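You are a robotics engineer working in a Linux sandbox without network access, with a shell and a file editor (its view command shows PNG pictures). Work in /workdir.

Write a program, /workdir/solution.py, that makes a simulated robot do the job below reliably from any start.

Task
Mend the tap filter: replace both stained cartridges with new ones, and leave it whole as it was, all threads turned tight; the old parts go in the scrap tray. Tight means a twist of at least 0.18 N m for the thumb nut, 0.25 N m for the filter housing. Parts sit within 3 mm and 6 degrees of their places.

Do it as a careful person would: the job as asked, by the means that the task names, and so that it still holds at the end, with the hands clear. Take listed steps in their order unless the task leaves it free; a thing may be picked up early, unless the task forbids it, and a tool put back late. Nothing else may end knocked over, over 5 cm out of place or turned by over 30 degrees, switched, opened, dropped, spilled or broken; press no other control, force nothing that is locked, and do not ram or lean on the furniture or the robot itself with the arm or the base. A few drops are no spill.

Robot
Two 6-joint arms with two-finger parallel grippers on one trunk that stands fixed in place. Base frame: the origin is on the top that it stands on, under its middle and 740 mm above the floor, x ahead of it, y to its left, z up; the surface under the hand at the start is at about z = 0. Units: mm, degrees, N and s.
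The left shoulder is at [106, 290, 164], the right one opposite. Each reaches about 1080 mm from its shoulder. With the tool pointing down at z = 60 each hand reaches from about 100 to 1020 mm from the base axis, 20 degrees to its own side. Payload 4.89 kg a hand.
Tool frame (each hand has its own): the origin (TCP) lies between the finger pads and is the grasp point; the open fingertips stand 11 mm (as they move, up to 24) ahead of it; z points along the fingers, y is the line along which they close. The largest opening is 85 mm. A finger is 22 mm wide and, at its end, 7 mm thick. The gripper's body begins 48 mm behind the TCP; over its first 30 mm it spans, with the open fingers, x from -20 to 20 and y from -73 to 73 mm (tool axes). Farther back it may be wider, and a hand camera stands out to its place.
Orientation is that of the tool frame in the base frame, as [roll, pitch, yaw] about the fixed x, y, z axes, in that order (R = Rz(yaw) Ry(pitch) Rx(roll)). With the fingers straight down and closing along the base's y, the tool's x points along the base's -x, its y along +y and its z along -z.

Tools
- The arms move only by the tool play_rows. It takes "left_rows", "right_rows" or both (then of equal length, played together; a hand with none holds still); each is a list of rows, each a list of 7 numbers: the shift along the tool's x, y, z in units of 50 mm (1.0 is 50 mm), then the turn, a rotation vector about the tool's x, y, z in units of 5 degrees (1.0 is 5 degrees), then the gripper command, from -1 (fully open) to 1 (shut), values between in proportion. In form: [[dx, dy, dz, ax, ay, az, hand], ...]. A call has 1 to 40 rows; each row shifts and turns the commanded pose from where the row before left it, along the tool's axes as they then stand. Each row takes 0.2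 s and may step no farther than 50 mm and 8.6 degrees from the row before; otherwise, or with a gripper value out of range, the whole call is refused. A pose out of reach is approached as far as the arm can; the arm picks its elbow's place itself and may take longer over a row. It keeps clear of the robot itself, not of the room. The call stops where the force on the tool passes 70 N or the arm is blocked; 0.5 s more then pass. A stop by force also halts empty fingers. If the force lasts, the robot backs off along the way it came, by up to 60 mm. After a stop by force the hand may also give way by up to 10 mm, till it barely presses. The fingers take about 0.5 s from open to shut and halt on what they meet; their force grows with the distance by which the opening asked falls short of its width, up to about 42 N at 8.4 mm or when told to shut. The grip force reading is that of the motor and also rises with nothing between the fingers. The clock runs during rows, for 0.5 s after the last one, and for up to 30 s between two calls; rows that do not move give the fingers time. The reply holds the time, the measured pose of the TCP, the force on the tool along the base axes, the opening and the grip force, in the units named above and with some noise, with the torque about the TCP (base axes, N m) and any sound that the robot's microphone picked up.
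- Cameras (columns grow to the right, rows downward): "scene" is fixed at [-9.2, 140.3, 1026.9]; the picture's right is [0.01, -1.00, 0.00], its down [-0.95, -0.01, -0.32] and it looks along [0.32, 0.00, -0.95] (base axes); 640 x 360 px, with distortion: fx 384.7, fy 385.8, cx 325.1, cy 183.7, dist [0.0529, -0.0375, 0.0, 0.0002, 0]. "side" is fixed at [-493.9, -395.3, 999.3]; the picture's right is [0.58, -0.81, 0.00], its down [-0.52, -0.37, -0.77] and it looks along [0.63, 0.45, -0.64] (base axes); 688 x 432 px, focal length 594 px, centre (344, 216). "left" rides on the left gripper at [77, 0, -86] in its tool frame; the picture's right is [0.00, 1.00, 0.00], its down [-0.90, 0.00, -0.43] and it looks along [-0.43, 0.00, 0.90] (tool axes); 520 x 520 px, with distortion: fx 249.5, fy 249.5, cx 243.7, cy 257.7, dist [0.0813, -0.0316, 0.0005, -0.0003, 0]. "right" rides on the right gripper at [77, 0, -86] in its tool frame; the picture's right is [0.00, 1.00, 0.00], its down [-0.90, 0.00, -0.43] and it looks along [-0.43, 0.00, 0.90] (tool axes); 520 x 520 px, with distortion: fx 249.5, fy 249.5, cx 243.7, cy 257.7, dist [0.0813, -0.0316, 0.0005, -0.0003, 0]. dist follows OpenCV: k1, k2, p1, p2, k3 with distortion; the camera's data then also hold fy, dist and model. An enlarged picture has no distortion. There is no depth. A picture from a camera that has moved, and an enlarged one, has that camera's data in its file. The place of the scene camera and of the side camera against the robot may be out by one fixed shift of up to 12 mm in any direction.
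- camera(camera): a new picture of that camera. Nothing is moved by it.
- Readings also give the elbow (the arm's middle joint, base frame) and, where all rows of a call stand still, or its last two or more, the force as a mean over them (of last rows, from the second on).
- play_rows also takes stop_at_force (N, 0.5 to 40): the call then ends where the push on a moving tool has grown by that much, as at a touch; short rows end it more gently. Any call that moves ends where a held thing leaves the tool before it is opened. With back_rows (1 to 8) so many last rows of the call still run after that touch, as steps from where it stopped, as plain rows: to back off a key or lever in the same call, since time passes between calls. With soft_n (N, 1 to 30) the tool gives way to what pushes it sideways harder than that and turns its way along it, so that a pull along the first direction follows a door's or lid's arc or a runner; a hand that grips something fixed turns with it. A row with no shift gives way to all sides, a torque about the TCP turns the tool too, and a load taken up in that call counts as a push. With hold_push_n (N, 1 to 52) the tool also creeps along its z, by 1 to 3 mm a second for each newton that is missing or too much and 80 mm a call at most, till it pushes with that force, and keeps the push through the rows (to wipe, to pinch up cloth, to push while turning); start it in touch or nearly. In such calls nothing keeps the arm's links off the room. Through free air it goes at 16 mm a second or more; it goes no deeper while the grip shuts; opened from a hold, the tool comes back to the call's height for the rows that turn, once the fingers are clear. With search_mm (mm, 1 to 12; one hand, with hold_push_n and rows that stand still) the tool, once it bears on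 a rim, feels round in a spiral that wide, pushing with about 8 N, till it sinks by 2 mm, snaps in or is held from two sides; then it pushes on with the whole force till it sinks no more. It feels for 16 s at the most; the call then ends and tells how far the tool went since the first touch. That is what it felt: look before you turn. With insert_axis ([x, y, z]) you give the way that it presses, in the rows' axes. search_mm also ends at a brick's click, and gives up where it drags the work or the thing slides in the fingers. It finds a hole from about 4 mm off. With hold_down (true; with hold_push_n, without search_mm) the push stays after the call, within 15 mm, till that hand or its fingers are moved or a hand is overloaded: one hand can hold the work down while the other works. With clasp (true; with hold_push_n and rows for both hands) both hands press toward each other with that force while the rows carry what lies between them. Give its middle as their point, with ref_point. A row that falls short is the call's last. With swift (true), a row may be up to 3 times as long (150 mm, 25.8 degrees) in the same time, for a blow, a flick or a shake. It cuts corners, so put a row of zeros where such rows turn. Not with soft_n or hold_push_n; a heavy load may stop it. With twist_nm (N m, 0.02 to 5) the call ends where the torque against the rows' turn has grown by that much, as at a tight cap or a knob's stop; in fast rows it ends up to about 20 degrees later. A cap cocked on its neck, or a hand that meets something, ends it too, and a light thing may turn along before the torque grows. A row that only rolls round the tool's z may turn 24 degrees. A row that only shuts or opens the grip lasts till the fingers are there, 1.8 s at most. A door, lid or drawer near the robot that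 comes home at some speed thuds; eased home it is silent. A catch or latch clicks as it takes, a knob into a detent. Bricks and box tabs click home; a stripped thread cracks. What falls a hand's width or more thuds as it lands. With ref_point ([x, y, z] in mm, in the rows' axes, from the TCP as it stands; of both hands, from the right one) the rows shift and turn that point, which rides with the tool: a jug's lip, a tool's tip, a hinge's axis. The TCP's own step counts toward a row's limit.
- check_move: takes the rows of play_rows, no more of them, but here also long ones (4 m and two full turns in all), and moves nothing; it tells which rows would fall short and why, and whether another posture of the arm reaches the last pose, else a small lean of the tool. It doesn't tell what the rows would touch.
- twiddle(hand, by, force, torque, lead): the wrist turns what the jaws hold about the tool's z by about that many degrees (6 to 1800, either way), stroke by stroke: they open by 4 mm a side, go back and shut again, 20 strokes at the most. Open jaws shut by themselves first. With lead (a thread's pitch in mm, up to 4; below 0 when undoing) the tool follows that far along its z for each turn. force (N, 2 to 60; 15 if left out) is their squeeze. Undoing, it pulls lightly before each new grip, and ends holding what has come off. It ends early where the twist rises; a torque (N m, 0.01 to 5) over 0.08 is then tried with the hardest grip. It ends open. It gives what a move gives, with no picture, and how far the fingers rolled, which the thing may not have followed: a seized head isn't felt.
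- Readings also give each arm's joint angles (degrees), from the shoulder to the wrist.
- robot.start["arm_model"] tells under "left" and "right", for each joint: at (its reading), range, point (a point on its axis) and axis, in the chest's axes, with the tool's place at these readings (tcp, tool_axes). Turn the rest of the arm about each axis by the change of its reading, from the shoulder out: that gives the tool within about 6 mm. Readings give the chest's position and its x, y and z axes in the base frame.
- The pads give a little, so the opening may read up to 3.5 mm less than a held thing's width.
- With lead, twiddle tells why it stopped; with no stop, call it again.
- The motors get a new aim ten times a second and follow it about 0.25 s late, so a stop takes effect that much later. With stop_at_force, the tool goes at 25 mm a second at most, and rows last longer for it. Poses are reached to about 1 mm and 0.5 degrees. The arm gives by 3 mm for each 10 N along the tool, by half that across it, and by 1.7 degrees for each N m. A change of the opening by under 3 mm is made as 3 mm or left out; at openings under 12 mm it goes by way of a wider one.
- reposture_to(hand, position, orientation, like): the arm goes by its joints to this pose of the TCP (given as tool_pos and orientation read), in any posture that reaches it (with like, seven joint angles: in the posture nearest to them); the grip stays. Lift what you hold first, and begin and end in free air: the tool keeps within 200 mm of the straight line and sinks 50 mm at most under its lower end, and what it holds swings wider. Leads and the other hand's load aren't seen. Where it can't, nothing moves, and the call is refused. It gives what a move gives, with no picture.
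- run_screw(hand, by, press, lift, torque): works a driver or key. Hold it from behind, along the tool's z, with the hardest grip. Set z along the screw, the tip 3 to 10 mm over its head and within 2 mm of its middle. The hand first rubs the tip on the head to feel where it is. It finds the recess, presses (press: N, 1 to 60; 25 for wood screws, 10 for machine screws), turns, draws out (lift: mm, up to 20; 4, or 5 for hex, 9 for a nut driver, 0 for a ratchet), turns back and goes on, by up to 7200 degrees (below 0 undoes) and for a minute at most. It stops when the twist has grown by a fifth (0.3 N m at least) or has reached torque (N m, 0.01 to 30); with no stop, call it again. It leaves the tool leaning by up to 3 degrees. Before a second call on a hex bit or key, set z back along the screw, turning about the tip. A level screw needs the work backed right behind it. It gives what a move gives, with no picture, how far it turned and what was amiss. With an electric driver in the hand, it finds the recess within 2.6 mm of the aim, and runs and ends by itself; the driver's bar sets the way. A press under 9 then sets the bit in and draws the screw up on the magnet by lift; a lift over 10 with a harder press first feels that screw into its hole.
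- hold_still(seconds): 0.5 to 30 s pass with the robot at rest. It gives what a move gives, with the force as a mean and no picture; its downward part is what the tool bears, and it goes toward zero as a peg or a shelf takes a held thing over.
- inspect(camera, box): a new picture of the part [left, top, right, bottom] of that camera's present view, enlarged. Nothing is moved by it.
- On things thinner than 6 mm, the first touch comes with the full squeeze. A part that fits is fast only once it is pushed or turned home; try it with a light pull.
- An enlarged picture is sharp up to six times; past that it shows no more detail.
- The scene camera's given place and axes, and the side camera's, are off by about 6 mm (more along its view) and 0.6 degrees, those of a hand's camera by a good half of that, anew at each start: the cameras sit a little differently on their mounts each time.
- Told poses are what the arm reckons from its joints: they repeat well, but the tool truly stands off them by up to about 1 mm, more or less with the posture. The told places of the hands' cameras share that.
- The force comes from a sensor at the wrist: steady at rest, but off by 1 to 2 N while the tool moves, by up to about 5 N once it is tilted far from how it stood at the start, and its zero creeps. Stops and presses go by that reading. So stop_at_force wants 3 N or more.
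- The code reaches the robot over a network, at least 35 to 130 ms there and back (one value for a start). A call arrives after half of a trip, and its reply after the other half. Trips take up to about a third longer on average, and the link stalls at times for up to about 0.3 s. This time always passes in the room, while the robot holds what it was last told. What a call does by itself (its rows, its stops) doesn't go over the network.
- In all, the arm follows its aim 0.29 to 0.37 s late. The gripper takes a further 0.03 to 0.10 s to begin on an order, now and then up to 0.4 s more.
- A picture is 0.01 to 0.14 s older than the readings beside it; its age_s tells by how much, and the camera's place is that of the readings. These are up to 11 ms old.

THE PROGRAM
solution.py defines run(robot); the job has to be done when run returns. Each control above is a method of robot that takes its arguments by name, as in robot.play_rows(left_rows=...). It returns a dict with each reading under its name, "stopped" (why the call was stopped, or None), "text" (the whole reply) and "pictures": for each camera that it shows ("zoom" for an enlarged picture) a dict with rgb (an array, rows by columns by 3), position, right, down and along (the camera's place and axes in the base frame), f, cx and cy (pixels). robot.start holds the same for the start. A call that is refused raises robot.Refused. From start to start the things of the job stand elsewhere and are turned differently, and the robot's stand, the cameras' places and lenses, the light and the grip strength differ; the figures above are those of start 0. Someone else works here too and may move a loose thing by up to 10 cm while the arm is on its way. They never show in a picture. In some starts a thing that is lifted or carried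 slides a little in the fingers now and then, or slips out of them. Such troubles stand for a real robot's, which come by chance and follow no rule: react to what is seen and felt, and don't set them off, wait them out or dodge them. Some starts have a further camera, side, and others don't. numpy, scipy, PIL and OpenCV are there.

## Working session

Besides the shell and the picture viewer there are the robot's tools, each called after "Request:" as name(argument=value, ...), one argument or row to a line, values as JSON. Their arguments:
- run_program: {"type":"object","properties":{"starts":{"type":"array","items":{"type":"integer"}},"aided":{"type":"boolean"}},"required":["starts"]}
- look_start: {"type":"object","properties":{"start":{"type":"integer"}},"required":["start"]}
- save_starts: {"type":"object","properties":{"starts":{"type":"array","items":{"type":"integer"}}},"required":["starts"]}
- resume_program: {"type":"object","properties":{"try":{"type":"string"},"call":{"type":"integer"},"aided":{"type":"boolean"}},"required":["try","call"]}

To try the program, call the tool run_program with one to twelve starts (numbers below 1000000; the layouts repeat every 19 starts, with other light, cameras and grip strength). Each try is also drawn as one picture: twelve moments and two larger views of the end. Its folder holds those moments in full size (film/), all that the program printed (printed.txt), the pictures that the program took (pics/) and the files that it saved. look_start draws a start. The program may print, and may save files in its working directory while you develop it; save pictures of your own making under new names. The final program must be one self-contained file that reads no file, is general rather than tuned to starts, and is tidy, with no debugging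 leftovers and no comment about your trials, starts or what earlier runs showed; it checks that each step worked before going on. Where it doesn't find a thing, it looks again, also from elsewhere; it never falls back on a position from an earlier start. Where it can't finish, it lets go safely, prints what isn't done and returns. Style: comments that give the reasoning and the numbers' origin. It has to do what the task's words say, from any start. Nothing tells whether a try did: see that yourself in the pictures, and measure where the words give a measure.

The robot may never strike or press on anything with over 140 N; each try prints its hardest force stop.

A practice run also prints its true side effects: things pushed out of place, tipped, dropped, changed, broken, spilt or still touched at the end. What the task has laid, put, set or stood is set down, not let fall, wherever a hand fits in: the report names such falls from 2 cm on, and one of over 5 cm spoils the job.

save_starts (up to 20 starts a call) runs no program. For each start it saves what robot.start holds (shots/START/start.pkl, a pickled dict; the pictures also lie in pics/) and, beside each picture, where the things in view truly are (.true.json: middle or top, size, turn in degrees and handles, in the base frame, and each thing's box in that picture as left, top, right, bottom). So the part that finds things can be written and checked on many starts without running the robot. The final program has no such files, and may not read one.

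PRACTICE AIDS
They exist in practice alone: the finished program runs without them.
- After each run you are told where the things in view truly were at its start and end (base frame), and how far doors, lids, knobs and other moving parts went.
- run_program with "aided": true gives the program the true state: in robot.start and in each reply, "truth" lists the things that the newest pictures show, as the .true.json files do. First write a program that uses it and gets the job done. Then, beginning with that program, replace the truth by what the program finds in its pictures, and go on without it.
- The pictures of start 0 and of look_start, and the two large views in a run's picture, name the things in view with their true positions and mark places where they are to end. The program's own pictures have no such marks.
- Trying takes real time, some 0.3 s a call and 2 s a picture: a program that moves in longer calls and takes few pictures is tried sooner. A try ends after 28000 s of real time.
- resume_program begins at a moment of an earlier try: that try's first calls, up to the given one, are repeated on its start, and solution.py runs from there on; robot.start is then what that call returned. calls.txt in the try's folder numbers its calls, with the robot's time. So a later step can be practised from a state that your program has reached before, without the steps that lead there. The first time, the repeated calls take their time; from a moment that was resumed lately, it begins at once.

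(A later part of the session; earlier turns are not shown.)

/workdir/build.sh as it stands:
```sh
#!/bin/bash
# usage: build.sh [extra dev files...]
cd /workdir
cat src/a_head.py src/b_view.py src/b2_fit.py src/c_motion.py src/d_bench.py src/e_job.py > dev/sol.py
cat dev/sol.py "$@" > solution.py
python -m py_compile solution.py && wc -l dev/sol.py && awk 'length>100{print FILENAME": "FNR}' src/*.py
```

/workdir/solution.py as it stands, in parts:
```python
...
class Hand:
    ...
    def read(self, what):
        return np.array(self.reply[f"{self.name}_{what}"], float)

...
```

```bash
cd /workdir && ./build.sh && wc -l solution.py && python -c "import ast,sys; ast.parse(open('solution.py').read())" && (python -m pyflakes solution.py || true) && sed -n 1,420p solution.py
```

```text
1727 dev/sol.py
1727 solution.py
"""Mend the tap filter: open it, swap the two stained cartridges, close it tight.

The filter is a stack on a rod: four cartridges, a thumb nut, and a housing screwed
over them. One hand takes the stack apart, lays the stained cartridges in the tray
and builds it up again in the same order. The other hand keeps out of the way and
only passes on what the first cannot reach.

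Lengths are in mm, angles in degrees, forces in N and twists in N m, all in the
robot's base frame unless a comment says otherwise.
"""
from collections import namedtuple
from itertools import chain, product

import cv2
import numpy as np
from scipy.optimize import least_squares, minimize
from scipy.spatial import cKDTree
from scipy.spatial.distance import cdist
from scipy.spatial.transform import Rotation

# ---------------------------------------------------------------------------
# The filter and the things around it. Sizes are measured on the parts, by camera
# and by touch; heights count from the table top. A part's "foot" is the middle of
# its underside.
# ---------------------------------------------------------------------------

# radius, height: of the whole part. width: where the fingers hold it.
# tips: height of the fingertips over the part's foot in that hold.
Shape = namedtuple("Shape", "radius height width tips")
CARTRIDGE = Shape(21.0, 17.0, 42.0, 3.5)        # tips stay off the cartridge below
CARTRIDGES = ("stained", "resin", "carbon", "new")
SHAPES = {
    **{kind: CARTRIDGE for kind in CARTRIDGES},
    "nut": Shape(20.0, 15.0, 30.0, 4.8),        # by the knob, just over the flange
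    "housing": Shape(30.0, 104.5, 57.0, 80.0),  # the fluted cap at mid pad
}

SEAT_Z = 50.0       # the lowest cartridge rests here
STUD_TOP_Z = 130.0  # end of the threaded stud on the rod
CLEAR_Z = 153.0     # a foot at this height passes over the stud and the nut
LEVELS = 4          # cartridges on the rod
CAP_FLUTES = 24

# The filter's base stands on a plate, with a pipe fitting toward either end.
PLATE_HALF, PLATE_TOP = np.array([75.0, 45.0]), 3.0
BASE_RADIUS, FITTING_REACH, FITTING_TOP = 35.0, 62.0, 32.0

# foot: height of the part's foot when tight. turns: from first bite to tight.
# twist: the task's 0.18 and 0.25, and over half as much again, for the reading's scatter.
Thread = namedtuple("Thread", "foot pitch turns twist")
THREADS = {"nut": Thread(118.0, 1.25, 6.0, 0.30), "housing": Thread(40.0, 2.0, 3.0, 0.40)}

TRAY_HALF = np.array([75.0, 55.0])
TRAY_HEIGHT, TRAY_FLOOR = 28.0, 4.0
TRAY_CORNERS = np.array([(x * (TRAY_HALF[0] - inset), y * (TRAY_HALF[1] - inset), z)
                         for z, inset in ((TRAY_HEIGHT, 0.0), (0.0, 4.0))
                         for x, y in ((1, 1), (1, -1), (-1, -1), (-1, 1))])

# The leaflet is an A3 card propped up like a tent, 30 degrees off upright. These
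# are the ends of its front edge, its ridge and its back edge; x points backward.
LEAFLET_CORNERS = np.array([(x, y, z) for x, z in ((0.0, 0.0), (148.0, 263.0), (193.0, 0.0))
                            for y in (-210.0, 210.0)])

# The table's x points across it, toward the wall that it stands against. Another
# wall may pass 150 mm off either end.
TABLE_HALF = np.array([450.0, 700.0])
WALLS = ((0.0, 450.0), (90.0, 850.0), (-90.0, 850.0))  # bearing and distance

UP = np.array([0.0, 0.0, 1.0])
LEVEL = np.eye(3)[:2]


class Trouble(Exception):
    """A step did not work; it may be tried again after a new look."""


def heading(angle):
    """Level unit vector at this angle from the base's x."""
    return np.array([np.cos(np.radians(angle)), np.sin(np.radians(angle)), 0.0])


def bearing(v):
    return float(np.degrees(np.arctan2(v[1], v[0])))


def wrap(angle):
    return (angle + 180.0) % 360.0 - 180.0


def at(xy, z):
    return np.array([xy[0], xy[1], z], float)


def apart(a, b):
    """Distance as seen from above."""
    return float(np.hypot(a[0] - b[0], a[1] - b[1]))


def turned(vector):
    """Rotation matrix of a rotation vector in degrees."""
    return Rotation.from_rotvec(vector, degrees=True).as_matrix()


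def placed(points, place, z):
    """A thing's own points, for the thing at place = (x, y, yaw) on a top at z."""
    x, y, yaw = place
    return np.asarray(points) @ [heading(yaw), heading(yaw + 90.0), UP] + [x, y, z]


def inside(points, place, half):
    """Whether a point (or which of many) lies over the rectangle of these half sides."""
    offsets = np.asarray(points)[..., :2] - place[:2]
    sides = np.column_stack([heading(place[2]), heading(place[2] + 90.0)])[:2]
    return np.all(np.abs(offsets @ sides) < half, axis=-1)


def circle(centre, radius, count=24):
    angle = np.linspace(0, 2 * np.pi, count, endpoint=False)
    return centre + radius * np.column_stack([np.cos(angle), np.sin(angle), 0 * angle])


def drum(foot, radius, height):
    """Points about 6 mm apart on the wall and top of an upright cylinder."""
    rings = [(radius, z) for z in np.arange(0.0, height, 6.0)]
    rings += [(r, height) for r in np.arange(radius, 0.0, -6.0)]
    return np.vstack([circle(foot + UP * z, r, int(r) + 3) for r, z in rings])


def beads(a, b, radius):
    """Overlapping balls (x, y, z, radius) that stand for a rod from a to b."""
    count = int(np.linalg.norm(np.subtract(b, a)) / (0.7 * radius)) + 2
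    return np.column_stack([np.linspace(a, b, count), np.full(count, radius)])


# ---------------------------------------------------------------------------
# Seeing
# ---------------------------------------------------------------------------

class View:
    """A picture and its camera.

    mount corrects the camera's told place and axes. The colours are divided by grey,
    the table's colour in this camera, which takes out its cast and brightness.
    """

    def __init__(self, picture, mount, grey=1.0):
        self.picture = picture
        self.rgb = (picture["rgb"] / grey).astype(np.float32)
        self.shown = np.ones(self.rgb.shape[:2], np.float32)
        self.remount(mount)

    def remount(self, mount):
        told = np.column_stack([self.picture[k] for k in ("right", "down", "along")])
        self.position = self.picture["position"] + told @ mount[:3]
        self.axes = told @ turned(mount[3:])

    def pixels(self, points):
        lens = self.picture
        q = (np.asarray(points) - self.position) @ self.axes
        depth = np.maximum(q[..., 2], 1.0)
        x, y = q[..., 0] / depth, q[..., 1] / depth
        k1, k2, p1, p2, k3 = lens.get("dist", np.zeros(5))
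        r2 = np.minimum(x * x + y * y, 2.5)  # past the corners the polynomial folds back
        gain = 1 + r2 * (k1 + r2 * (k2 + r2 * k3))
        u = (x * gain + 2 * p1 * x * y + p2 * (r2 + 2 * x * x)) * lens["f"]
        v = (y * gain + 2 * p2 * x * y + p1 * (r2 + 2 * y * y)) * lens.get("fy", lens["f"])
        return np.clip(np.stack([u + lens["cx"], v + lens["cy"]], -1), -9000, 9000)

    def scale(self, points):
        """Pixels to the mm at these points."""
        return self.picture["f"] / np.maximum((points - self.position) @ self.axes[:, 2], 1.0)

    def sight_axes(self, point):
        """Steps of 1 mm across the line of sight to point, and of 3 mm along it."""
        sight = point - self.position
        return [self.axes[:, 0], self.axes[:, 1], 3.0 * sight / np.linalg.norm(sight)]

    def sample(self, points, image=None):
        """The picture (or a map of its size) at a 2-D array of points; 0 outside it."""
        return cv2.remap(self.rgb if image is None else image,
                         self.pixels(points).astype(np.float32), None, cv2.INTER_LINEAR)

    def hide(self, balls):
        """Strike what these balls cover from shown."""
        balls = balls[(balls[:, :3] - self.position) @ self.axes[:, 2] > 2 * balls[:, 3]]
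        radii = balls[:, 3] * self.scale(balls[:, :3])
        for (u, v), radius in zip(self.pixels(balls[:, :3]), radii):
            cv2.circle(self.shown, (int(u), int(v)), int(radius) + 2, 0.0, -1)


# Hue range and least saturation of the coloured things, with room for the light's cast.
COLOURS = {"tray": (-20, 13, 0.35), "stained": (15, 42, 0.28), "nut": (34, 62, 0.5),
           "resin": (110, 180, 0.25), "housing": (206, 250, 0.27)}


def coloured(kind, rgb, table=None):
    """Which pixels have this kind's colour.

    In a search, white and black count against table, the brightness around them.
    Without that the test allows for the deep shade and the sheen under a hand.
    """
    hue, saturation, value = cv2.split(cv2.cvtColor(rgb, cv2.COLOR_RGB2HSV))
    white, black = (0.35, 1.08) if table is None else (1.25 * table, 0.78 * table)
    if kind == "new":
        return (saturation < 0.25) & (value > white)
    if kind == "carbon":
        return (saturation < 0.3) & (value < black) & (value > 0.05)
    # Paper has a tenth more red than blue in any light, where the table has them alike.
    warm = rgb[..., 0] > 1.05 * rgb[..., 2]
    if kind == "paper":
        return (saturation < 0.18) & (value > 1.0) & warm
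    if kind == "table":
        return (saturation < 0.15) & (value > 0.45) & ~warm
    low, high, least = COLOURS[kind]
    if table is None and kind in ("nut", "resin"):  # glossy: sheen halves their saturation
        least *= 0.65
    return ((hue - low) % 360 < high - low) & (saturation > least) & (value > 0.25)


def background(rgb, pixels):
    """The brightness that prevails within a square of so many pixels round each."""
    return cv2.medianBlur(np.uint8(np.clip(100 * rgb.max(-1), 40, 255)), pixels) / 100.0


def face_share(view, kind, foot):
    """The share of an upright part's top face that has the colour of its kind."""
    shape = SHAPES[kind]
    face = [circle(foot + UP * shape.height, share * shape.width) for share in (0.27, 0.38)]
    return float(coloured(kind, view.sample(np.array(face))).mean())


CELL = 2.5  # of a plan: about one pixel of the scene camera


def plan_grid(z):
    """The points of a plan, at height z, of all that the arms reach."""
    x, y = np.meshgrid(np.arange(-300, 800, CELL), np.arange(-700, 700, CELL))
    return np.dstack([x, y, np.full(x.shape, z)])


def blobs(view, kind, z, radius):
    """Round patches of a kind's colour at height z, the best first.

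    A patch scores the share of its disc that is coloured, less that of a ring
    around it.
    """
    grid = plan_grid(z)
    plan = view.sample(grid)
    mask = coloured(kind, plan, background(plan, 35)) * view.sample(grid, view.shown)
    half = int((radius + 14.0) / CELL)
    out = CELL * np.hypot(*np.mgrid[-half:half + 1, -half:half + 1])
    disc, ring = out <= radius, (out > radius + 4.0) & (out <= radius + 14.0)
    score = cv2.filter2D(mask, -1, disc / disc.sum() - ring / ring.sum())
    found = []
    while score.max() > 0.22 and len(found) < 6:
        row, column = np.unravel_index(score.argmax(), score.shape)
        found.append(grid[row, column])
        cv2.circle(score, (int(column), int(row)), half, 0.0, -1)
    return found


class Evidence:
    """A view whose pixels vote for (+1) or against (-1) their showing a thing."""

    def __init__(self, view, votes):
        self.view = view
        votes = votes * view.shown
        self.sums = np.cumsum(np.dstack([votes, np.abs(votes)]), axis=1, dtype=np.float32)
        self.sums[[0, -1]] = 0.0

    def within(self, points):
        """For the outline of a convex thing: the sum of the votes in it, the area that
        votes at all, and its whole area, each in about square mm of the table.

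        By Green's theorem the sums are integrals of the row sums round the outline.
        """
        view = self.view
        points = points[(points - view.position) @ view.axes[:, 2] > 30.0]
        if len(points) < 3:
            return np.zeros(3)
        hull = cv2.convexHull(view.pixels(points).astype(np.float32))
        edges = np.roll(hull, -1, 0) - hull
        shares = np.linspace(0.01, 0.99, 50, dtype=np.float32)[:, None]
        sums = cv2.remap(self.sums, hull + edges * shares, None, cv2.INTER_LINEAR,
                         borderMode=cv2.BORDER_REPLICATE)
        in_pixels = np.r_[edges[:, 0, 1] @ sums.mean(1), cv2.contourArea(hull)]
        return in_pixels * (view.position[2] / view.picture["f"]) ** 2


def fit_outline(evidence, pieces, z, guesses):
    """The place (x, y, yaw) at which a thing of convex pieces covers the most votes, and
    its tally. What the pictures leave open stays as in the first guess."""

    def tally(place):
        return sum(votes.within(placed(piece, place, z)) for votes in evidence for piece in pieces)

    def loss(place):
        return min(np.linalg.norm(np.subtract(place, guesses[0])), 40.0) * 5.0 - tally(place)[0]

    simplex = np.vstack([np.zeros(3), 10.0 * np.eye(3)])
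    fits = [minimize(loss, guess, method="Nelder-Mead",
                     options={"initial_simplex": guess + simplex, "xatol": 0.2, "fatol": 1.0}).x
            for guess in sorted(guesses, key=loss)[:8]]
    place = min(fits, key=loss)
    return place, tally(place)


def see_tray(view, z, before=None):
    """The tray's place, if a third of it shows at least; else None."""
    guesses = [] if before is None else [before]
    guesses += [(x, y, yaw) for x, y, _ in blobs(view, "tray", z + TRAY_HEIGHT / 2, 72.0)[:2]
                for yaw in range(0, 180, 20)]
    if not guesses:
        return None
    votes = coloured("tray", view.rgb) - 1.0 * coloured("table", view.rgb)
    place, (won, cast, area) = fit_outline([Evidence(view, votes)], [TRAY_CORNERS], z, guesses)
    return place if won > 0.85 * cast and cast > area / 3 else None


# The convex pieces that have a part's colour, as hoops (height, radius). The housing is
# blue for about 15 mm at either end, and clear between.
PIECES = {**{kind: [((0.0, 21.0), (17.0, 21.0))] for kind in CARTRIDGES},
          "nut": [((0.0, 20.0), (4.0, 20.0), (15.0, 15.0))],
          "housing": [((0.0, 30.0), (15.0, 30.0)), ((89.5, 30.0), (104.5, 30.0))]}
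NUT_LEANS = 114.0, 180.0  # lying on the rims of its flange and knob, and on its head


def toppled(kind, lean, hoops, count=24):
    """Points on hoops of a part that lies at the origin and leans so far toward x."""
    sin, cos = np.sin(np.radians(lean)), np.cos(np.radians(lean))
    lowest = min(z * cos - radius * sin for z, radius in chain(*PIECES[kind]))
    points = np.vstack([circle(UP * z, radius, count) for z, radius in hoops])
    return points @ turned([0.0, lean, 0.0]).T - [SHAPES[kind].height / 2 * sin, 0.0, lowest]


def see_lying(view, kind, z, near=None):
    """A toppled part's x, y, the yaw toward which its top leans, and how far; or None.
    near is what an earlier look gave."""
    shape = SHAPES[kind]
    leans = near[3:] if near is not None else NUT_LEANS if kind == "nut" else [90.0]
    own = coloured(kind, view.rgb, background(view.rgb, 121))
    evidence = Evidence(view, np.where(own, 1.0, -0.5))  # holes and shade lack the colour

    def fits(points):  # a larger outline gains on a larger thing, but loses on the part
        won, _, area = evidence.within(points)
        return won > 0.3 * area + max(evidence.within(1.6 * points - 0.6 * points.mean(0))[0], 0.0)

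    def fluting(place, height):
        points = placed(toppled(kind, 90.0, [(height, shape.radius)], 240), place, z)
        sight = view.position - points.mean(0)
        facing = (points - points.mean(0)) @ sight / np.linalg.norm(sight) > shape.radius / 2
        tone = np.log(view.sample(points[None])[0, :, 2] + 0.2)
        return abs(np.fft.fft(facing * (tone - np.roll(tone, 5)))[CAP_FLUTES])

    def attempt(patch, lean):
        pieces = [toppled(kind, lean, hoops) for hoops in PIECES[kind]]
        guesses = [(*(patch - pieces[-1][:, 0].mean() * heading(yaw))[:2], yaw)
                   for yaw in range(0, 360, 20)]
        place, (won, _, _) = fit_outline([evidence], pieces, z, guesses)
        return won * all(fits(placed(piece, place, z)) for piece in pieces), lean, place

    for patch in blobs(view, kind, z + shape.radius, 0.7 * shape.radius)[:4]:
        if near is not None and apart(patch, near) > shape.height + 15.0:
            continue
        won, lean, place = max(attempt(patch, lean) for lean in leans)
        if won > 0.0:
            if kind == "housing" and fluting(place, 7.0) > fluting(place, shape.height - 7.0):
                place[2] += 180.0  # only its cap is fluted
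            return np.r_[place, lean]
    return None


def see_leaflet(views, table, z):
    """The leaflet's place on the table, or None."""
    evidence = []
    for view in views:  # drawings take up a third of the paper, so a vote against counts half
        paper = coloured("paper", cv2.GaussianBlur(view.rgb, (0, 0), 1.0))
        evidence.append(Evidence(view, np.where(paper, 1.0, -0.5)))
    face = np.linspace(LEAFLET_CORNERS[[0, 1, 3, 2]], LEAFLET_CORNERS[[1, 3, 2, 0]], 6, False)
    middles = placed([(x, y, 0) for x in range(-360, 361, 90) for y in range(-540, 541, 90)],
                     table, z)
    guesses = [(*(middle - 96.0 * heading(yaw))[:2], yaw)
               for middle in middles for yaw in range(0, 360, 20)]
    place, (won, cast, _) = fit_outline(evidence, [face.reshape(-1, 3)], z, guesses)
    found = won > max(0.3 * cast, 100.0 ** 2) and inside(place, table, TABLE_HALF)
    return place if found else None


def see_table(views, near):
    """The place of the table top, whose middle lies toward that point on it."""
    cell, half = 10.0, 110
    plans = {}
    for yaw in range(0, 180, 2):
        across, along = cell * np.mgrid[-half:half + 1, -half:half + 1]
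        grid = placed(np.dstack([along, across, 0 * along]), (*near[:2], yaw), near[2])
        plans[yaw] = grid, np.zeros(along.shape, np.float32)
    for view in views:  # floor and walls are browner than the table; paper and black don't vote
        rgb = cv2.GaussianBlur(view.rgb, (0, 0), 1.0)
        brown = (rgb[..., 0] > 1.2 * rgb[..., 2]) & (rgb[..., 0] > 0.3)
        votes = np.float32(coloured("table", rgb) - 1.0 * brown) * view.shown
        for grid, plan in plans.values():
            plan += view.sample(grid, votes)
    options = []
    for yaw, (grid, plan) in plans.items():
        size = tuple(int(side) for side in 2 * TABLE_HALF / cell + 1)
        score = cv2.boxFilter(plan, -1, size, normalize=False, borderType=cv2.BORDER_CONSTANT)
        score -= 0.1 * np.linalg.norm(grid - near, axis=-1)
        options.append((score.max(), *grid.reshape(-1, 3)[score.argmax(), :2], yaw))
    return np.array(max(options)[1:])


# The circular edges by which an upright part is measured: radius, height over its
# foot, number of flutes, and the side of it, seen from the camera, that shows well.
Rim = namedtuple("Rim", "radius z flutes side")
CARTRIDGE_RIMS = [Rim(21.0, 16.2, 0, "all"), Rim(6.7, 16.2, 0, "all"), Rim(21.0, 0.8, 0, "near")]
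RIMS = {
    "nut": [Rim(14.4, 14.4, 12, "all"), Rim(4.3, 15.0, 0, "all"), Rim(20.0, 0.5, 0, "near")],
    "housing": [Rim(28.0, 102.2, CAP_FLUTES, "far")],
}
python3.13: No module named pyflakes
```

```bash
cd /workdir && sed -n 420,860p solution.py
```

```text
def rim_points(view, kind, foot, held):
    """Points on a part's visible rims: outward direction, radius, height, flutes."""
    angles, rims = [], []
    toward = np.radians(bearing(view.position - foot))
    for rim in RIMS.get(kind, CARTRIDGE_RIMS):
        angle = np.linspace(0, 2 * np.pi, int(24 + 4 * rim.radius), endpoint=False)
        beyond = np.cos(angle - toward) * apart(view.position, foot) - rim.radius
        keep = {"near": beyond > 18.0, "far": beyond < 0.0, "all": angle >= 0}[rim.side]
        if held:  # the fingers hide what is next to them
            sideways = np.cos(angle - np.radians(bearing(view.axes[:, 0]))) * rim.radius
            keep &= np.abs(sideways) < SHAPES[kind].width / 2 - 2.5
        angles += list(angle[keep])
        rims += [rim[:3]] * int(keep.sum())
    angles = np.array(angles)
    return (np.column_stack([np.cos(angles), np.sin(angles), 0 * angles]), *np.array(rims).T)


def fit_rims(view, kind, foot, ways, reach, held=False):
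    """Shift an upright part until its rims lie on the picture's edges.

    It may move by up to reach from foot along each of the directions in ways.
    Gives its foot and the share of its rims that lies on an edge.
    """
    ways = np.array(ways, float)
    out, radius, z, flutes = rim_points(view, kind, foot, held)
    model = out * radius[:, None] + UP * z[:, None]
    per_mm = float(view.scale(foot + UP * SHAPES[kind].height))
    tone = np.log(view.rgb + 0.2)  # so that edges on the black cartridge count too
    if kind == "housing":  # its one rim is where the blue ends, not where a sheen does
        tone -= 0.85 * tone.mean(-1, keepdims=True)

    # Coarsely: the shift, in steps of 1 mm, with most contrast across the rims.
    soft = cv2.GaussianBlur(tone, (0, 0), max(0.8, 0.35 * per_mm))
    ticks = np.arange(-reach, reach + 0.5)
    shifts = np.stack(np.meshgrid(*[ticks] * len(ways)), -1).reshape(-1, len(ways))
    points = foot + (shifts @ ways)[:, None] + model
    step = view.sample(points + out, soft) - view.sample(points - out, soft)
    shift = shifts[np.tanh(np.linalg.norm(step, axis=-1) / 0.3).mean(1).argmax()]

    # Finely: the sharpest edge next to each rim point that has the part's colour on the
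    # side of its face, then least squares. Flutes are a ripple on the radius, whose two
    # phases are fitted along.
    onto_face = 0.7 * out * np.where(radius < 10.0, 1.0, -1.0)[:, None]
    sharp = cv2.GaussianBlur(tone, (0, 0), max(0.8, 0.2 * per_mm))
    guess = np.r_[shift, 0.0, 0.0]
    for span in (2.2, 1.5):
        offsets = np.arange(-span, span + 0.01, 0.1)
        centre = foot + guess[:-2] @ ways
        lines = (centre + model)[:, None] + out[:, None] * offsets[:, None]
        nudge = 0.25 * out[:, None]
        slope = np.linalg.norm(
            view.sample(lines + nudge, sharp) - view.sample(lines - nudge, sharp), axis=-1)
        own = coloured(kind, view.sample(lines + onto_face[:, None]))
        best = (slope * np.where(own, 1.0, 0.3)).argmax(1)
        weight = np.tanh(slope.max(1) / 0.08) * (best > 0) * (best < len(offsets) - 1)
        rays = lines[np.arange(len(best)), best] - view.position

        def misfit(g):
            middle = foot + g[:-2] @ ways
            length = (middle[2] + z - view.position[2]) / rays[:, 2]
            dx, dy, _ = (view.position + rays * length[:, None] - middle).T
            phase = flutes * np.arctan2(dy, dx)
            ripple = (flutes > 0) * (g[-2] * np.cos(phase) + g[-1] * np.sin(phase))
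            return np.hypot(dx, dy) - radius - ripple

        guess = least_squares(lambda g: weight * misfit(g), guess,
                              loss="soft_l1", f_scale=0.25).x
    return foot + guess[:-2] @ ways, float(np.mean(weight * (np.abs(misfit(guess)) < 0.6)))


class Camera:
    """One camera, with what has been learnt of its mount and its colours."""

    def __init__(self, robot, name, hand=None):
        self.robot, self.name, self.hand = robot, name, hand
        self.mount = np.zeros(6)  # shift and turn from the told place, in its own axes
        self.first = View(robot.start["pictures"][name], self.mount)
        self.first_pose = (hand.position, hand.axes) if hand else None
        self.grey, self.grey_samples = np.median(self.first.rgb, (0, 1)), 0

    def wide(self, table, balls):
        """A whole picture, with the balls hidden. table holds points of the table top;
        the picture that has shown most of them sets the camera's grey."""
        picture = self.robot.camera(camera=self.name)["pictures"][self.name]
        view = View(picture, self.mount)
        view.hide(balls)
        samples = view.sample(table)[view.sample(table, view.shown) > 0.99] + 1.0
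        if len(samples) > self.grey_samples:  # the commonest tint among them is the table's
            tints = samples / samples.mean(1, keepdims=True)
            alike = max(cdist(tints, tints) < 0.025, key=np.count_nonzero)
            if alike.sum() > self.grey_samples:
                self.grey, self.grey_samples = samples[alike].mean(0), alike.sum()
        view.rgb /= self.grey
        view.shown *= self.grey_samples > 60  # with fewer, its colours are not to be trusted
        return view

    def zoom(self, kind, foot, margin):
        """An enlarged picture of a part at foot; None if that is out of view."""
        shape = SHAPES[kind]
        points = np.vstack([circle(foot + UP * rim.z, shape.radius + margin)
                            for rim in RIMS.get(kind, CARTRIDGE_RIMS)])
        if self.hand:  # carry the points along to where the hand took the first picture
            position, axes = self.first_pose
            points = (points - self.hand.position) @ self.hand.axes @ axes.T + position
        self.first.remount(self.mount)
        pixels = self.first.pixels(points)
        framed = np.clip(pixels, 0, self.first.rgb.shape[1::-1])
        if np.mean(framed == pixels) < 0.9:
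            return None
        box = [int(edge) for edge in (*framed.min(0), *framed.max(0))]
        picture = self.robot.inspect(camera=self.name, box=box)["pictures"]["zoom"]
        return View(picture, self.mount, self.grey)

    def measure(self, kind, foot, ways=LEVEL, reach=12, held=False, least=0.45):
        """The foot of an upright part of this kind near foot; None unless the share least
        of its rims lies on edges and its face has its colour."""
        view = self.zoom(kind, foot, reach + 6.0)
        if view is None:
            return None
        foot, quality = fit_rims(view, kind, foot, ways, reach, held)
        return foot if quality > least and face_share(view, kind, foot) > 0.5 else None

    def calibrate(self, views, foot):
        """Learn the mount from views of the housing's cap; gives the housing's foot.

        The height of foot is known by touch. A view gives the cap's direction to
        about 0.15 mm and, by its size, its distance to about 1 mm. The mount is held
        near its told place by the stated scatter of 3.5 mm and 0.35 degrees.
        """
        rise = UP * RIMS["housing"][0].z
        sightings = []
        for view in views:
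            found, _ = fit_rims(view, "housing", foot, LEVEL, 16)
            found, quality = fit_rims(view, "housing", found, view.sight_axes(found + rise), 4)
            if quality > 0.5:
                sightings.append((view, (found + rise - view.position) @ view.axes))

        def misfit(g):
            errors = [g[:3] / 3.5, g[3:6] / 0.35]
            for view, seen in sightings:
                view.remount(g[:6])
                miss = (at(g[6:], foot[2]) + rise - view.position) @ view.axes - seen
                along = seen * (miss @ seen) / (seen @ seen)
                errors.append((miss - along) / 0.15 + along / 1.0)
            return np.concatenate(errors)

        while len(sightings) >= 4:  # a view that misses by five times its scatter is left out
            fit = least_squares(misfit, np.r_[self.mount, foot[:2]], loss="soft_l1", f_scale=2.0)
            misses = np.linalg.norm(fit.fun[6:].reshape(-1, 3), axis=1)
            if misses.max() < 5.0:
                self.mount = fit.x[:6]
                return at(fit.x[6:], foot[2])
            sightings.pop(misses.argmax())
        raise Trouble("the views of the housing's cap do not agree")


# ---------------------------------------------------------------------------
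# Moving
# ---------------------------------------------------------------------------

ROLL_LIMIT = 165.0  # the last joint ends at 175
PALM = 48.0         # the gripper's body begins this far behind the TCP

# The robot's camera mast, between the arms: its foot, its bracket and its pole.
MAST = np.vstack([beads((0, 0, 10), (0, 0, 55), 47.0), beads((-110, 14, 92), (52, 14, 92), 20.0),
                  beads((-110, -14, 92), (52, -14, 92), 20.0),
                  beads((-10, 0, 100), (-160, 0, 780), 24.0)])


def tip_reach(opening):
    """How far the fingertips stand ahead of the TCP: they swing on 57 mm links,
    from 11 mm when open to 24 mm when nearly shut."""
    return np.sqrt(57.15 ** 2 - (opening / 2 - 6.5) ** 2) - 33.1


class Pose(namedtuple("Pose", "p yaw tilt")):
    """A tool pose whose fingers close along a level line.

    yaw is the bearing of the camera's side of the hand; it is not wrapped, so it
    also tells which way round the wrist gets there. tilt leans the hand from
    upright so that the camera rises.
    """

    @property
    def axes(self):
        h, t = heading(self.yaw), np.radians(self.tilt)
        x, z = np.cos(t) * h + np.sin(t) * UP, np.sin(t) * h - np.cos(t) * UP
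        return np.column_stack([x, [h[1], -h[0], 0.0], z])

    def at_height(self, z):
        return self._replace(p=at(self.p, z))

    def raised(self, dz):
        return self.at_height(self.p[2] + dz)

    def toward(self, other, share):
        return Pose(*(a + (b - a) * share for a, b in zip(self, other)))


def steps(start, end, mm, degrees, eased=False):
    """Poses from start (left out) to end, no farther apart than mm and degrees."""
    turn = np.hypot(end.yaw - start.yaw, end.tilt - start.tilt)
    count = max(1, int(np.ceil(max(np.linalg.norm(end.p - start.p) / mm, turn / degrees))))
    speeds = [0.25, 0.6] + [1.0] * (count - 1) + [0.6, 0.25] if eased else [1.0] * count
    return [start.toward(end, share) for share in np.cumsum(speeds) / np.sum(speeds)]


def gripper_balls(opening):
    """Balls, in tool axes, that cover the fingers, the knuckles and the camera."""
    half, tip = opening / 2, tip_reach(opening)
    finger = [(x, half + r - 1, tip - back, r)
              for x in (-7, 0, 7) for back, r in ((4, 5), (13, 6), (23, 8))]
    finger += [(0, half + 11, tip - 40, 17), (0, 0.6 * half + 25, tip - 60, 21),
               (0, 51, -66, 24), (0, 20, -72, 27)]
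    finger = np.array(finger, float)
    camera = [(84, 0, -100, 30), (55, 0, -115, 22), (-38, 0, -108, 30)]
    return np.vstack([finger, finger * [1, -1, 1, 1], camera])


class Hold(namedtuple("Hold", "tilt offset width")):
    """How an upright part sits in a hand: the hand's tilt, the part's foot in tool axes,
    and its width between the fingers."""

    @classmethod
    def on(cls, shape, tilt, tips):
        """The hold with the lowest corner of the fingers, which are 22 mm wide, tips
        over the part's foot. The part's axis crosses them 10 mm before their end."""
        sin, cos = np.sin(np.radians(tilt)), np.cos(np.radians(tilt))
        drop = tips + 10.0 * cos + 11.0 * abs(sin)
        offset = np.array([-drop * sin, 0.0, tip_reach(shape.width) - 10.0 + drop * cos])
        return cls(tilt, offset, shape.width)

    def leaning(self, tilt, radius):
        """This hold with the hand at another tilt: the rim's lowest point is then the foot."""
        sag = radius * abs(np.sin(np.radians(self.tilt - tilt)))
        return self._replace(tilt=tilt, offset=self.offset - sag * Pose(UP, 0.0, tilt).axes[2])

    def pose(self, foot, yaw):
        return Pose(foot - Pose(foot, yaw, self.tilt).axes @ self.offset, yaw, self.tilt)

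    def foot(self, pose):
        return pose.p + pose.axes @ self.offset


class Hand:
    """One arm: its commanded pose, its latest readings and its shape."""

    def __init__(self, robot, name):
        self.robot, self.name, self.reply = robot, name, robot.start
        self.side = 1.0 if name == "left" else -1.0
        self.base = (np.array(robot.start["arm_model"][name]["point"][0])
                     + robot.start["chest position"])
        self.opening = 85.0           # as commanded
        self.load = self.hold = None  # the part that it carries, and how
        self.camera = Camera(robot, name, self)
        self.resync()

    def read(self, what):
        return np.array(self.reply[f"{self.name}_{what}"], float)

    @property
    def position(self):
        return self.read("tool_pos")

    @property
    def axes(self):
        return Rotation.from_euler("xyz", self.read("orientation"), degrees=True).as_matrix()

    @property
    def width(self):
        return float(self.read("grip_width"))

    def resync(self):
        """Take the measured pose for the commanded one, as the robot does at a stop."""
        self.sent = self.position, self.axes
        yaw = bearing(self.axes[:, 1]) + 90.0
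        tilt = np.degrees(np.arctan2(self.axes[2, 0], -self.axes[2, 2]))
        self.aim = self.pose(self.position, yaw, tilt if abs(tilt) > 4.0 else 0.0)

    # The arm's shape. Link lengths are those of robot.start["arm_model"].

    def joints(self, pose):
        """Elbow, the three wrist joints, the direction of the shoulder's offset, and
        whether the arm can take the pose at all."""
        z = pose.axes[:, 2]
        wrist3 = pose.p - 242.0 * z
        inward = heading(self.neutral_yaw(wrist3) + 90.0 * self.side)
        link = self.side * np.cross(inward, z)
        wrist2 = wrist3 - 100.0 * link / np.linalg.norm(link)
        wrist1 = wrist2 - 127.0 * inward
        chord = wrist1 - 7.0 * inward - self.base
        length = np.clip(np.linalg.norm(chord), 50.0, 816.0)
        along = (425.0 ** 2 - 392.0 ** 2 + length ** 2) / (2 * length)
        across = self.side * np.cross(inward, chord) * np.sqrt(425.0 ** 2 - along ** 2)
        elbow = self.base + 7.0 * inward + (chord * along + across) / length
        reached = apart(wrist3, self.base) > 150.0 and 100.0 < length < 805.0
        return elbow, wrist1, wrist2, wrist3, inward, reached

    def neutral_yaw(self, xy):
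        """The yaw of an upright hand at xy with its last joint at mid range."""
        out = max(apart(xy, self.base), 150.0)
        swing = wrap(bearing(at(xy, 0) - self.base) + 60.0 * self.side) - 60.0 * self.side
        return swing + self.side * np.degrees(np.arcsin(134.0 / out)) + 180.0

    def pose(self, p, yaw, tilt=0.0):
        """That pose, with its yaw unwrapped into the last joint's range."""
        neutral = self.neutral_yaw(p - 242.0 * Pose(p, yaw, tilt).axes[:, 2])
        return Pose(np.array(p, float), neutral + wrap(yaw - neutral), tilt)

    def roll(self, pose):
        return pose.yaw - self.neutral_yaw(pose.p - 242.0 * pose.axes[:, 2])

    def balls(self, pose):
        """Balls that cover the hand and arm in that pose."""
        elbow, wrist1, wrist2, wrist3, inward, _ = self.joints(pose)
        axes = pose.axes
        hand = gripper_balls(self.hold.width if self.load else self.opening)
        hand[:, :3] = pose.p + hand[:, :3] @ axes.T
        return np.vstack([
            hand,
            beads(pose.p - 115.0 * axes[:, 2], wrist3, 46.0),
            beads(wrist3, wrist2, 62.0), beads(wrist2, wrist1, 62.0),
            beads(wrist1, elbow, 55.0),
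            beads(elbow + 131.0 * inward, self.base + 138.0 * inward, 70.0)])

    def body(self):
        """Balls that cover the whole arm as it stands, with its base."""
        return np.vstack([self.balls(self.aim), beads(at(self.base, 0), self.base, 76.0)])

    # Rows.

    def rows(self, poses):
        p, axes = self.sent
        command = float(np.clip(1.0 - self.opening / 42.5, -1.0, 1.0))
        rows = []
        for pose in poses:
            shift = axes.T @ (pose.p - p) / 50.0
            turn = Rotation.from_matrix(axes.T @ pose.axes).as_rotvec(degrees=True) / 5.0
            rows.append([*np.round(shift, 6).tolist(), *np.round(turn, 6).tolist(), command])
            p, axes = pose.p, pose.axes
        return rows

    def can_follow(self, corners):
        """Whether the robot reckons that the arm gets along this way."""
        poses = [pose for a, b in zip([self.aim] + corners, corners)
                 for pose in steps(a, b, 300.0, 60.0)]
        try:
            reply = self.robot.check_move(**{f"{self.name}_rows": self.rows(poses)})
        except self.robot.Refused:
            return False
        return "every row is in reach" in reply["text"]

    def play(self, poses, **guard):
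        """Play one row a pose. True if the guard (a touch or a twist) ended it."""
        for first in range(0, len(poses), 40):
            part, start = poses[first:first + 40], self.aim
            try:
                self.reply = self.robot.play_rows(**{f"{self.name}_rows": self.rows(part)}, **guard)
            except self.robot.Refused as refusal:
                raise Trouble(str(refusal)) from refusal
            stopped = self.reply["stopped"]
            if stopped:
                self.resync()
                way = part[-1].p - start.p
                if "row's line" in stopped and start[1:] == part[-1][1:] and way.any():
                    self.aim = start.toward(part[-1], (self.position - start.p) @ way / (way @ way))
                    self.sent = self.aim.p, self.aim.axes
                if guard and "asked" in stopped:
                    return True
                raise Trouble(stopped)
            self.aim = part[-1]
            self.sent = self.aim.p, self.aim.axes
            if self.load and not self.holding():
                raise Trouble("it has slipped from the fingers")
        return False

    def move(self, *corners):
        """Go through free air and come to rest; slow ends keep the corners sharp."""
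        poses = [self.aim]
        for corner in corners:
            if np.linalg.norm(corner.p - poses[-1].p) > 0.05 or corner[1:] != poses[-1][1:]:
                poses += steps(poses[-1], corner, 36.0 if self.load else 48.0, 8.3, eased=True)
        self.play(poses + [corners[-1]])
        if np.linalg.norm(self.position - self.aim.p) > 6.0:
            self.resync()
            raise Trouble(f"the {self.name} hand fell short of its aim")
        self.trim()

    def trim(self):
        """At rest in free air, take out what the tool is off its aim: a stop leaves the
        commanded pose known to no better than the arm gives."""
        if np.linalg.norm(self.position - self.aim.p) > 0.7:
            self.sent = self.position, self.axes
            self.play([self.aim] * 2)

    def feel(self, pose, force, speed=25.0):
        """Go straight to pose at speed (mm/s). True if it met that force on the way."""
        return self.play(steps(self.aim, pose, 0.2 * speed, 2.0), stop_at_force=force)

    def spin(self, yaw, rise=0.0, **guard):
        """Roll the upright hand to yaw as fast as rows may, rising as it goes."""
        end = self.aim.raised(rise)._replace(yaw=yaw)
        return self.play([self.aim, *steps(self.aim, end, 1.0, 23.0), end], **guard)

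    def search(self):
        """Press the load straight down, feeling round for the place where it sinks."""
        self.reply = self.robot.play_rows(
            **{f"{self.name}_rows": self.rows([self.aim] * 2)}, hold_push_n=9, search_mm=4,
            insert_axis=(-UP @ self.aim.axes).tolist())
        self.resync()

    def grip(self, opening):
        self.opening = opening
        self.play([self.aim] * 2)

    def shut(self, hold):
        self.hold = hold
        self.grip(0.0)
        if not self.holding():
            raise Trouble(f"the fingers shut to {self.width:.1f} mm, which is not its width")

    def regrip(self, yaw):
        """Let go, roll to yaw and take the same hold again."""
        self.grip(self.hold.width + 10.0)
        self.spin(yaw)
        self.trim()
        self.shut(self.hold)

    def holding(self):
        """Whether the opening is the hold's width, less up to 3.5 mm that the pads give."""
        return -3.5 < self.width - self.hold.width < 2.0


# ---------------------------------------------------------------------------
# The bench: where things are, how to get there, and looking for them
# ---------------------------------------------------------------------------

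HIGH_Z = 400.0  # a hand at this height is above everything, the leaflet too
```

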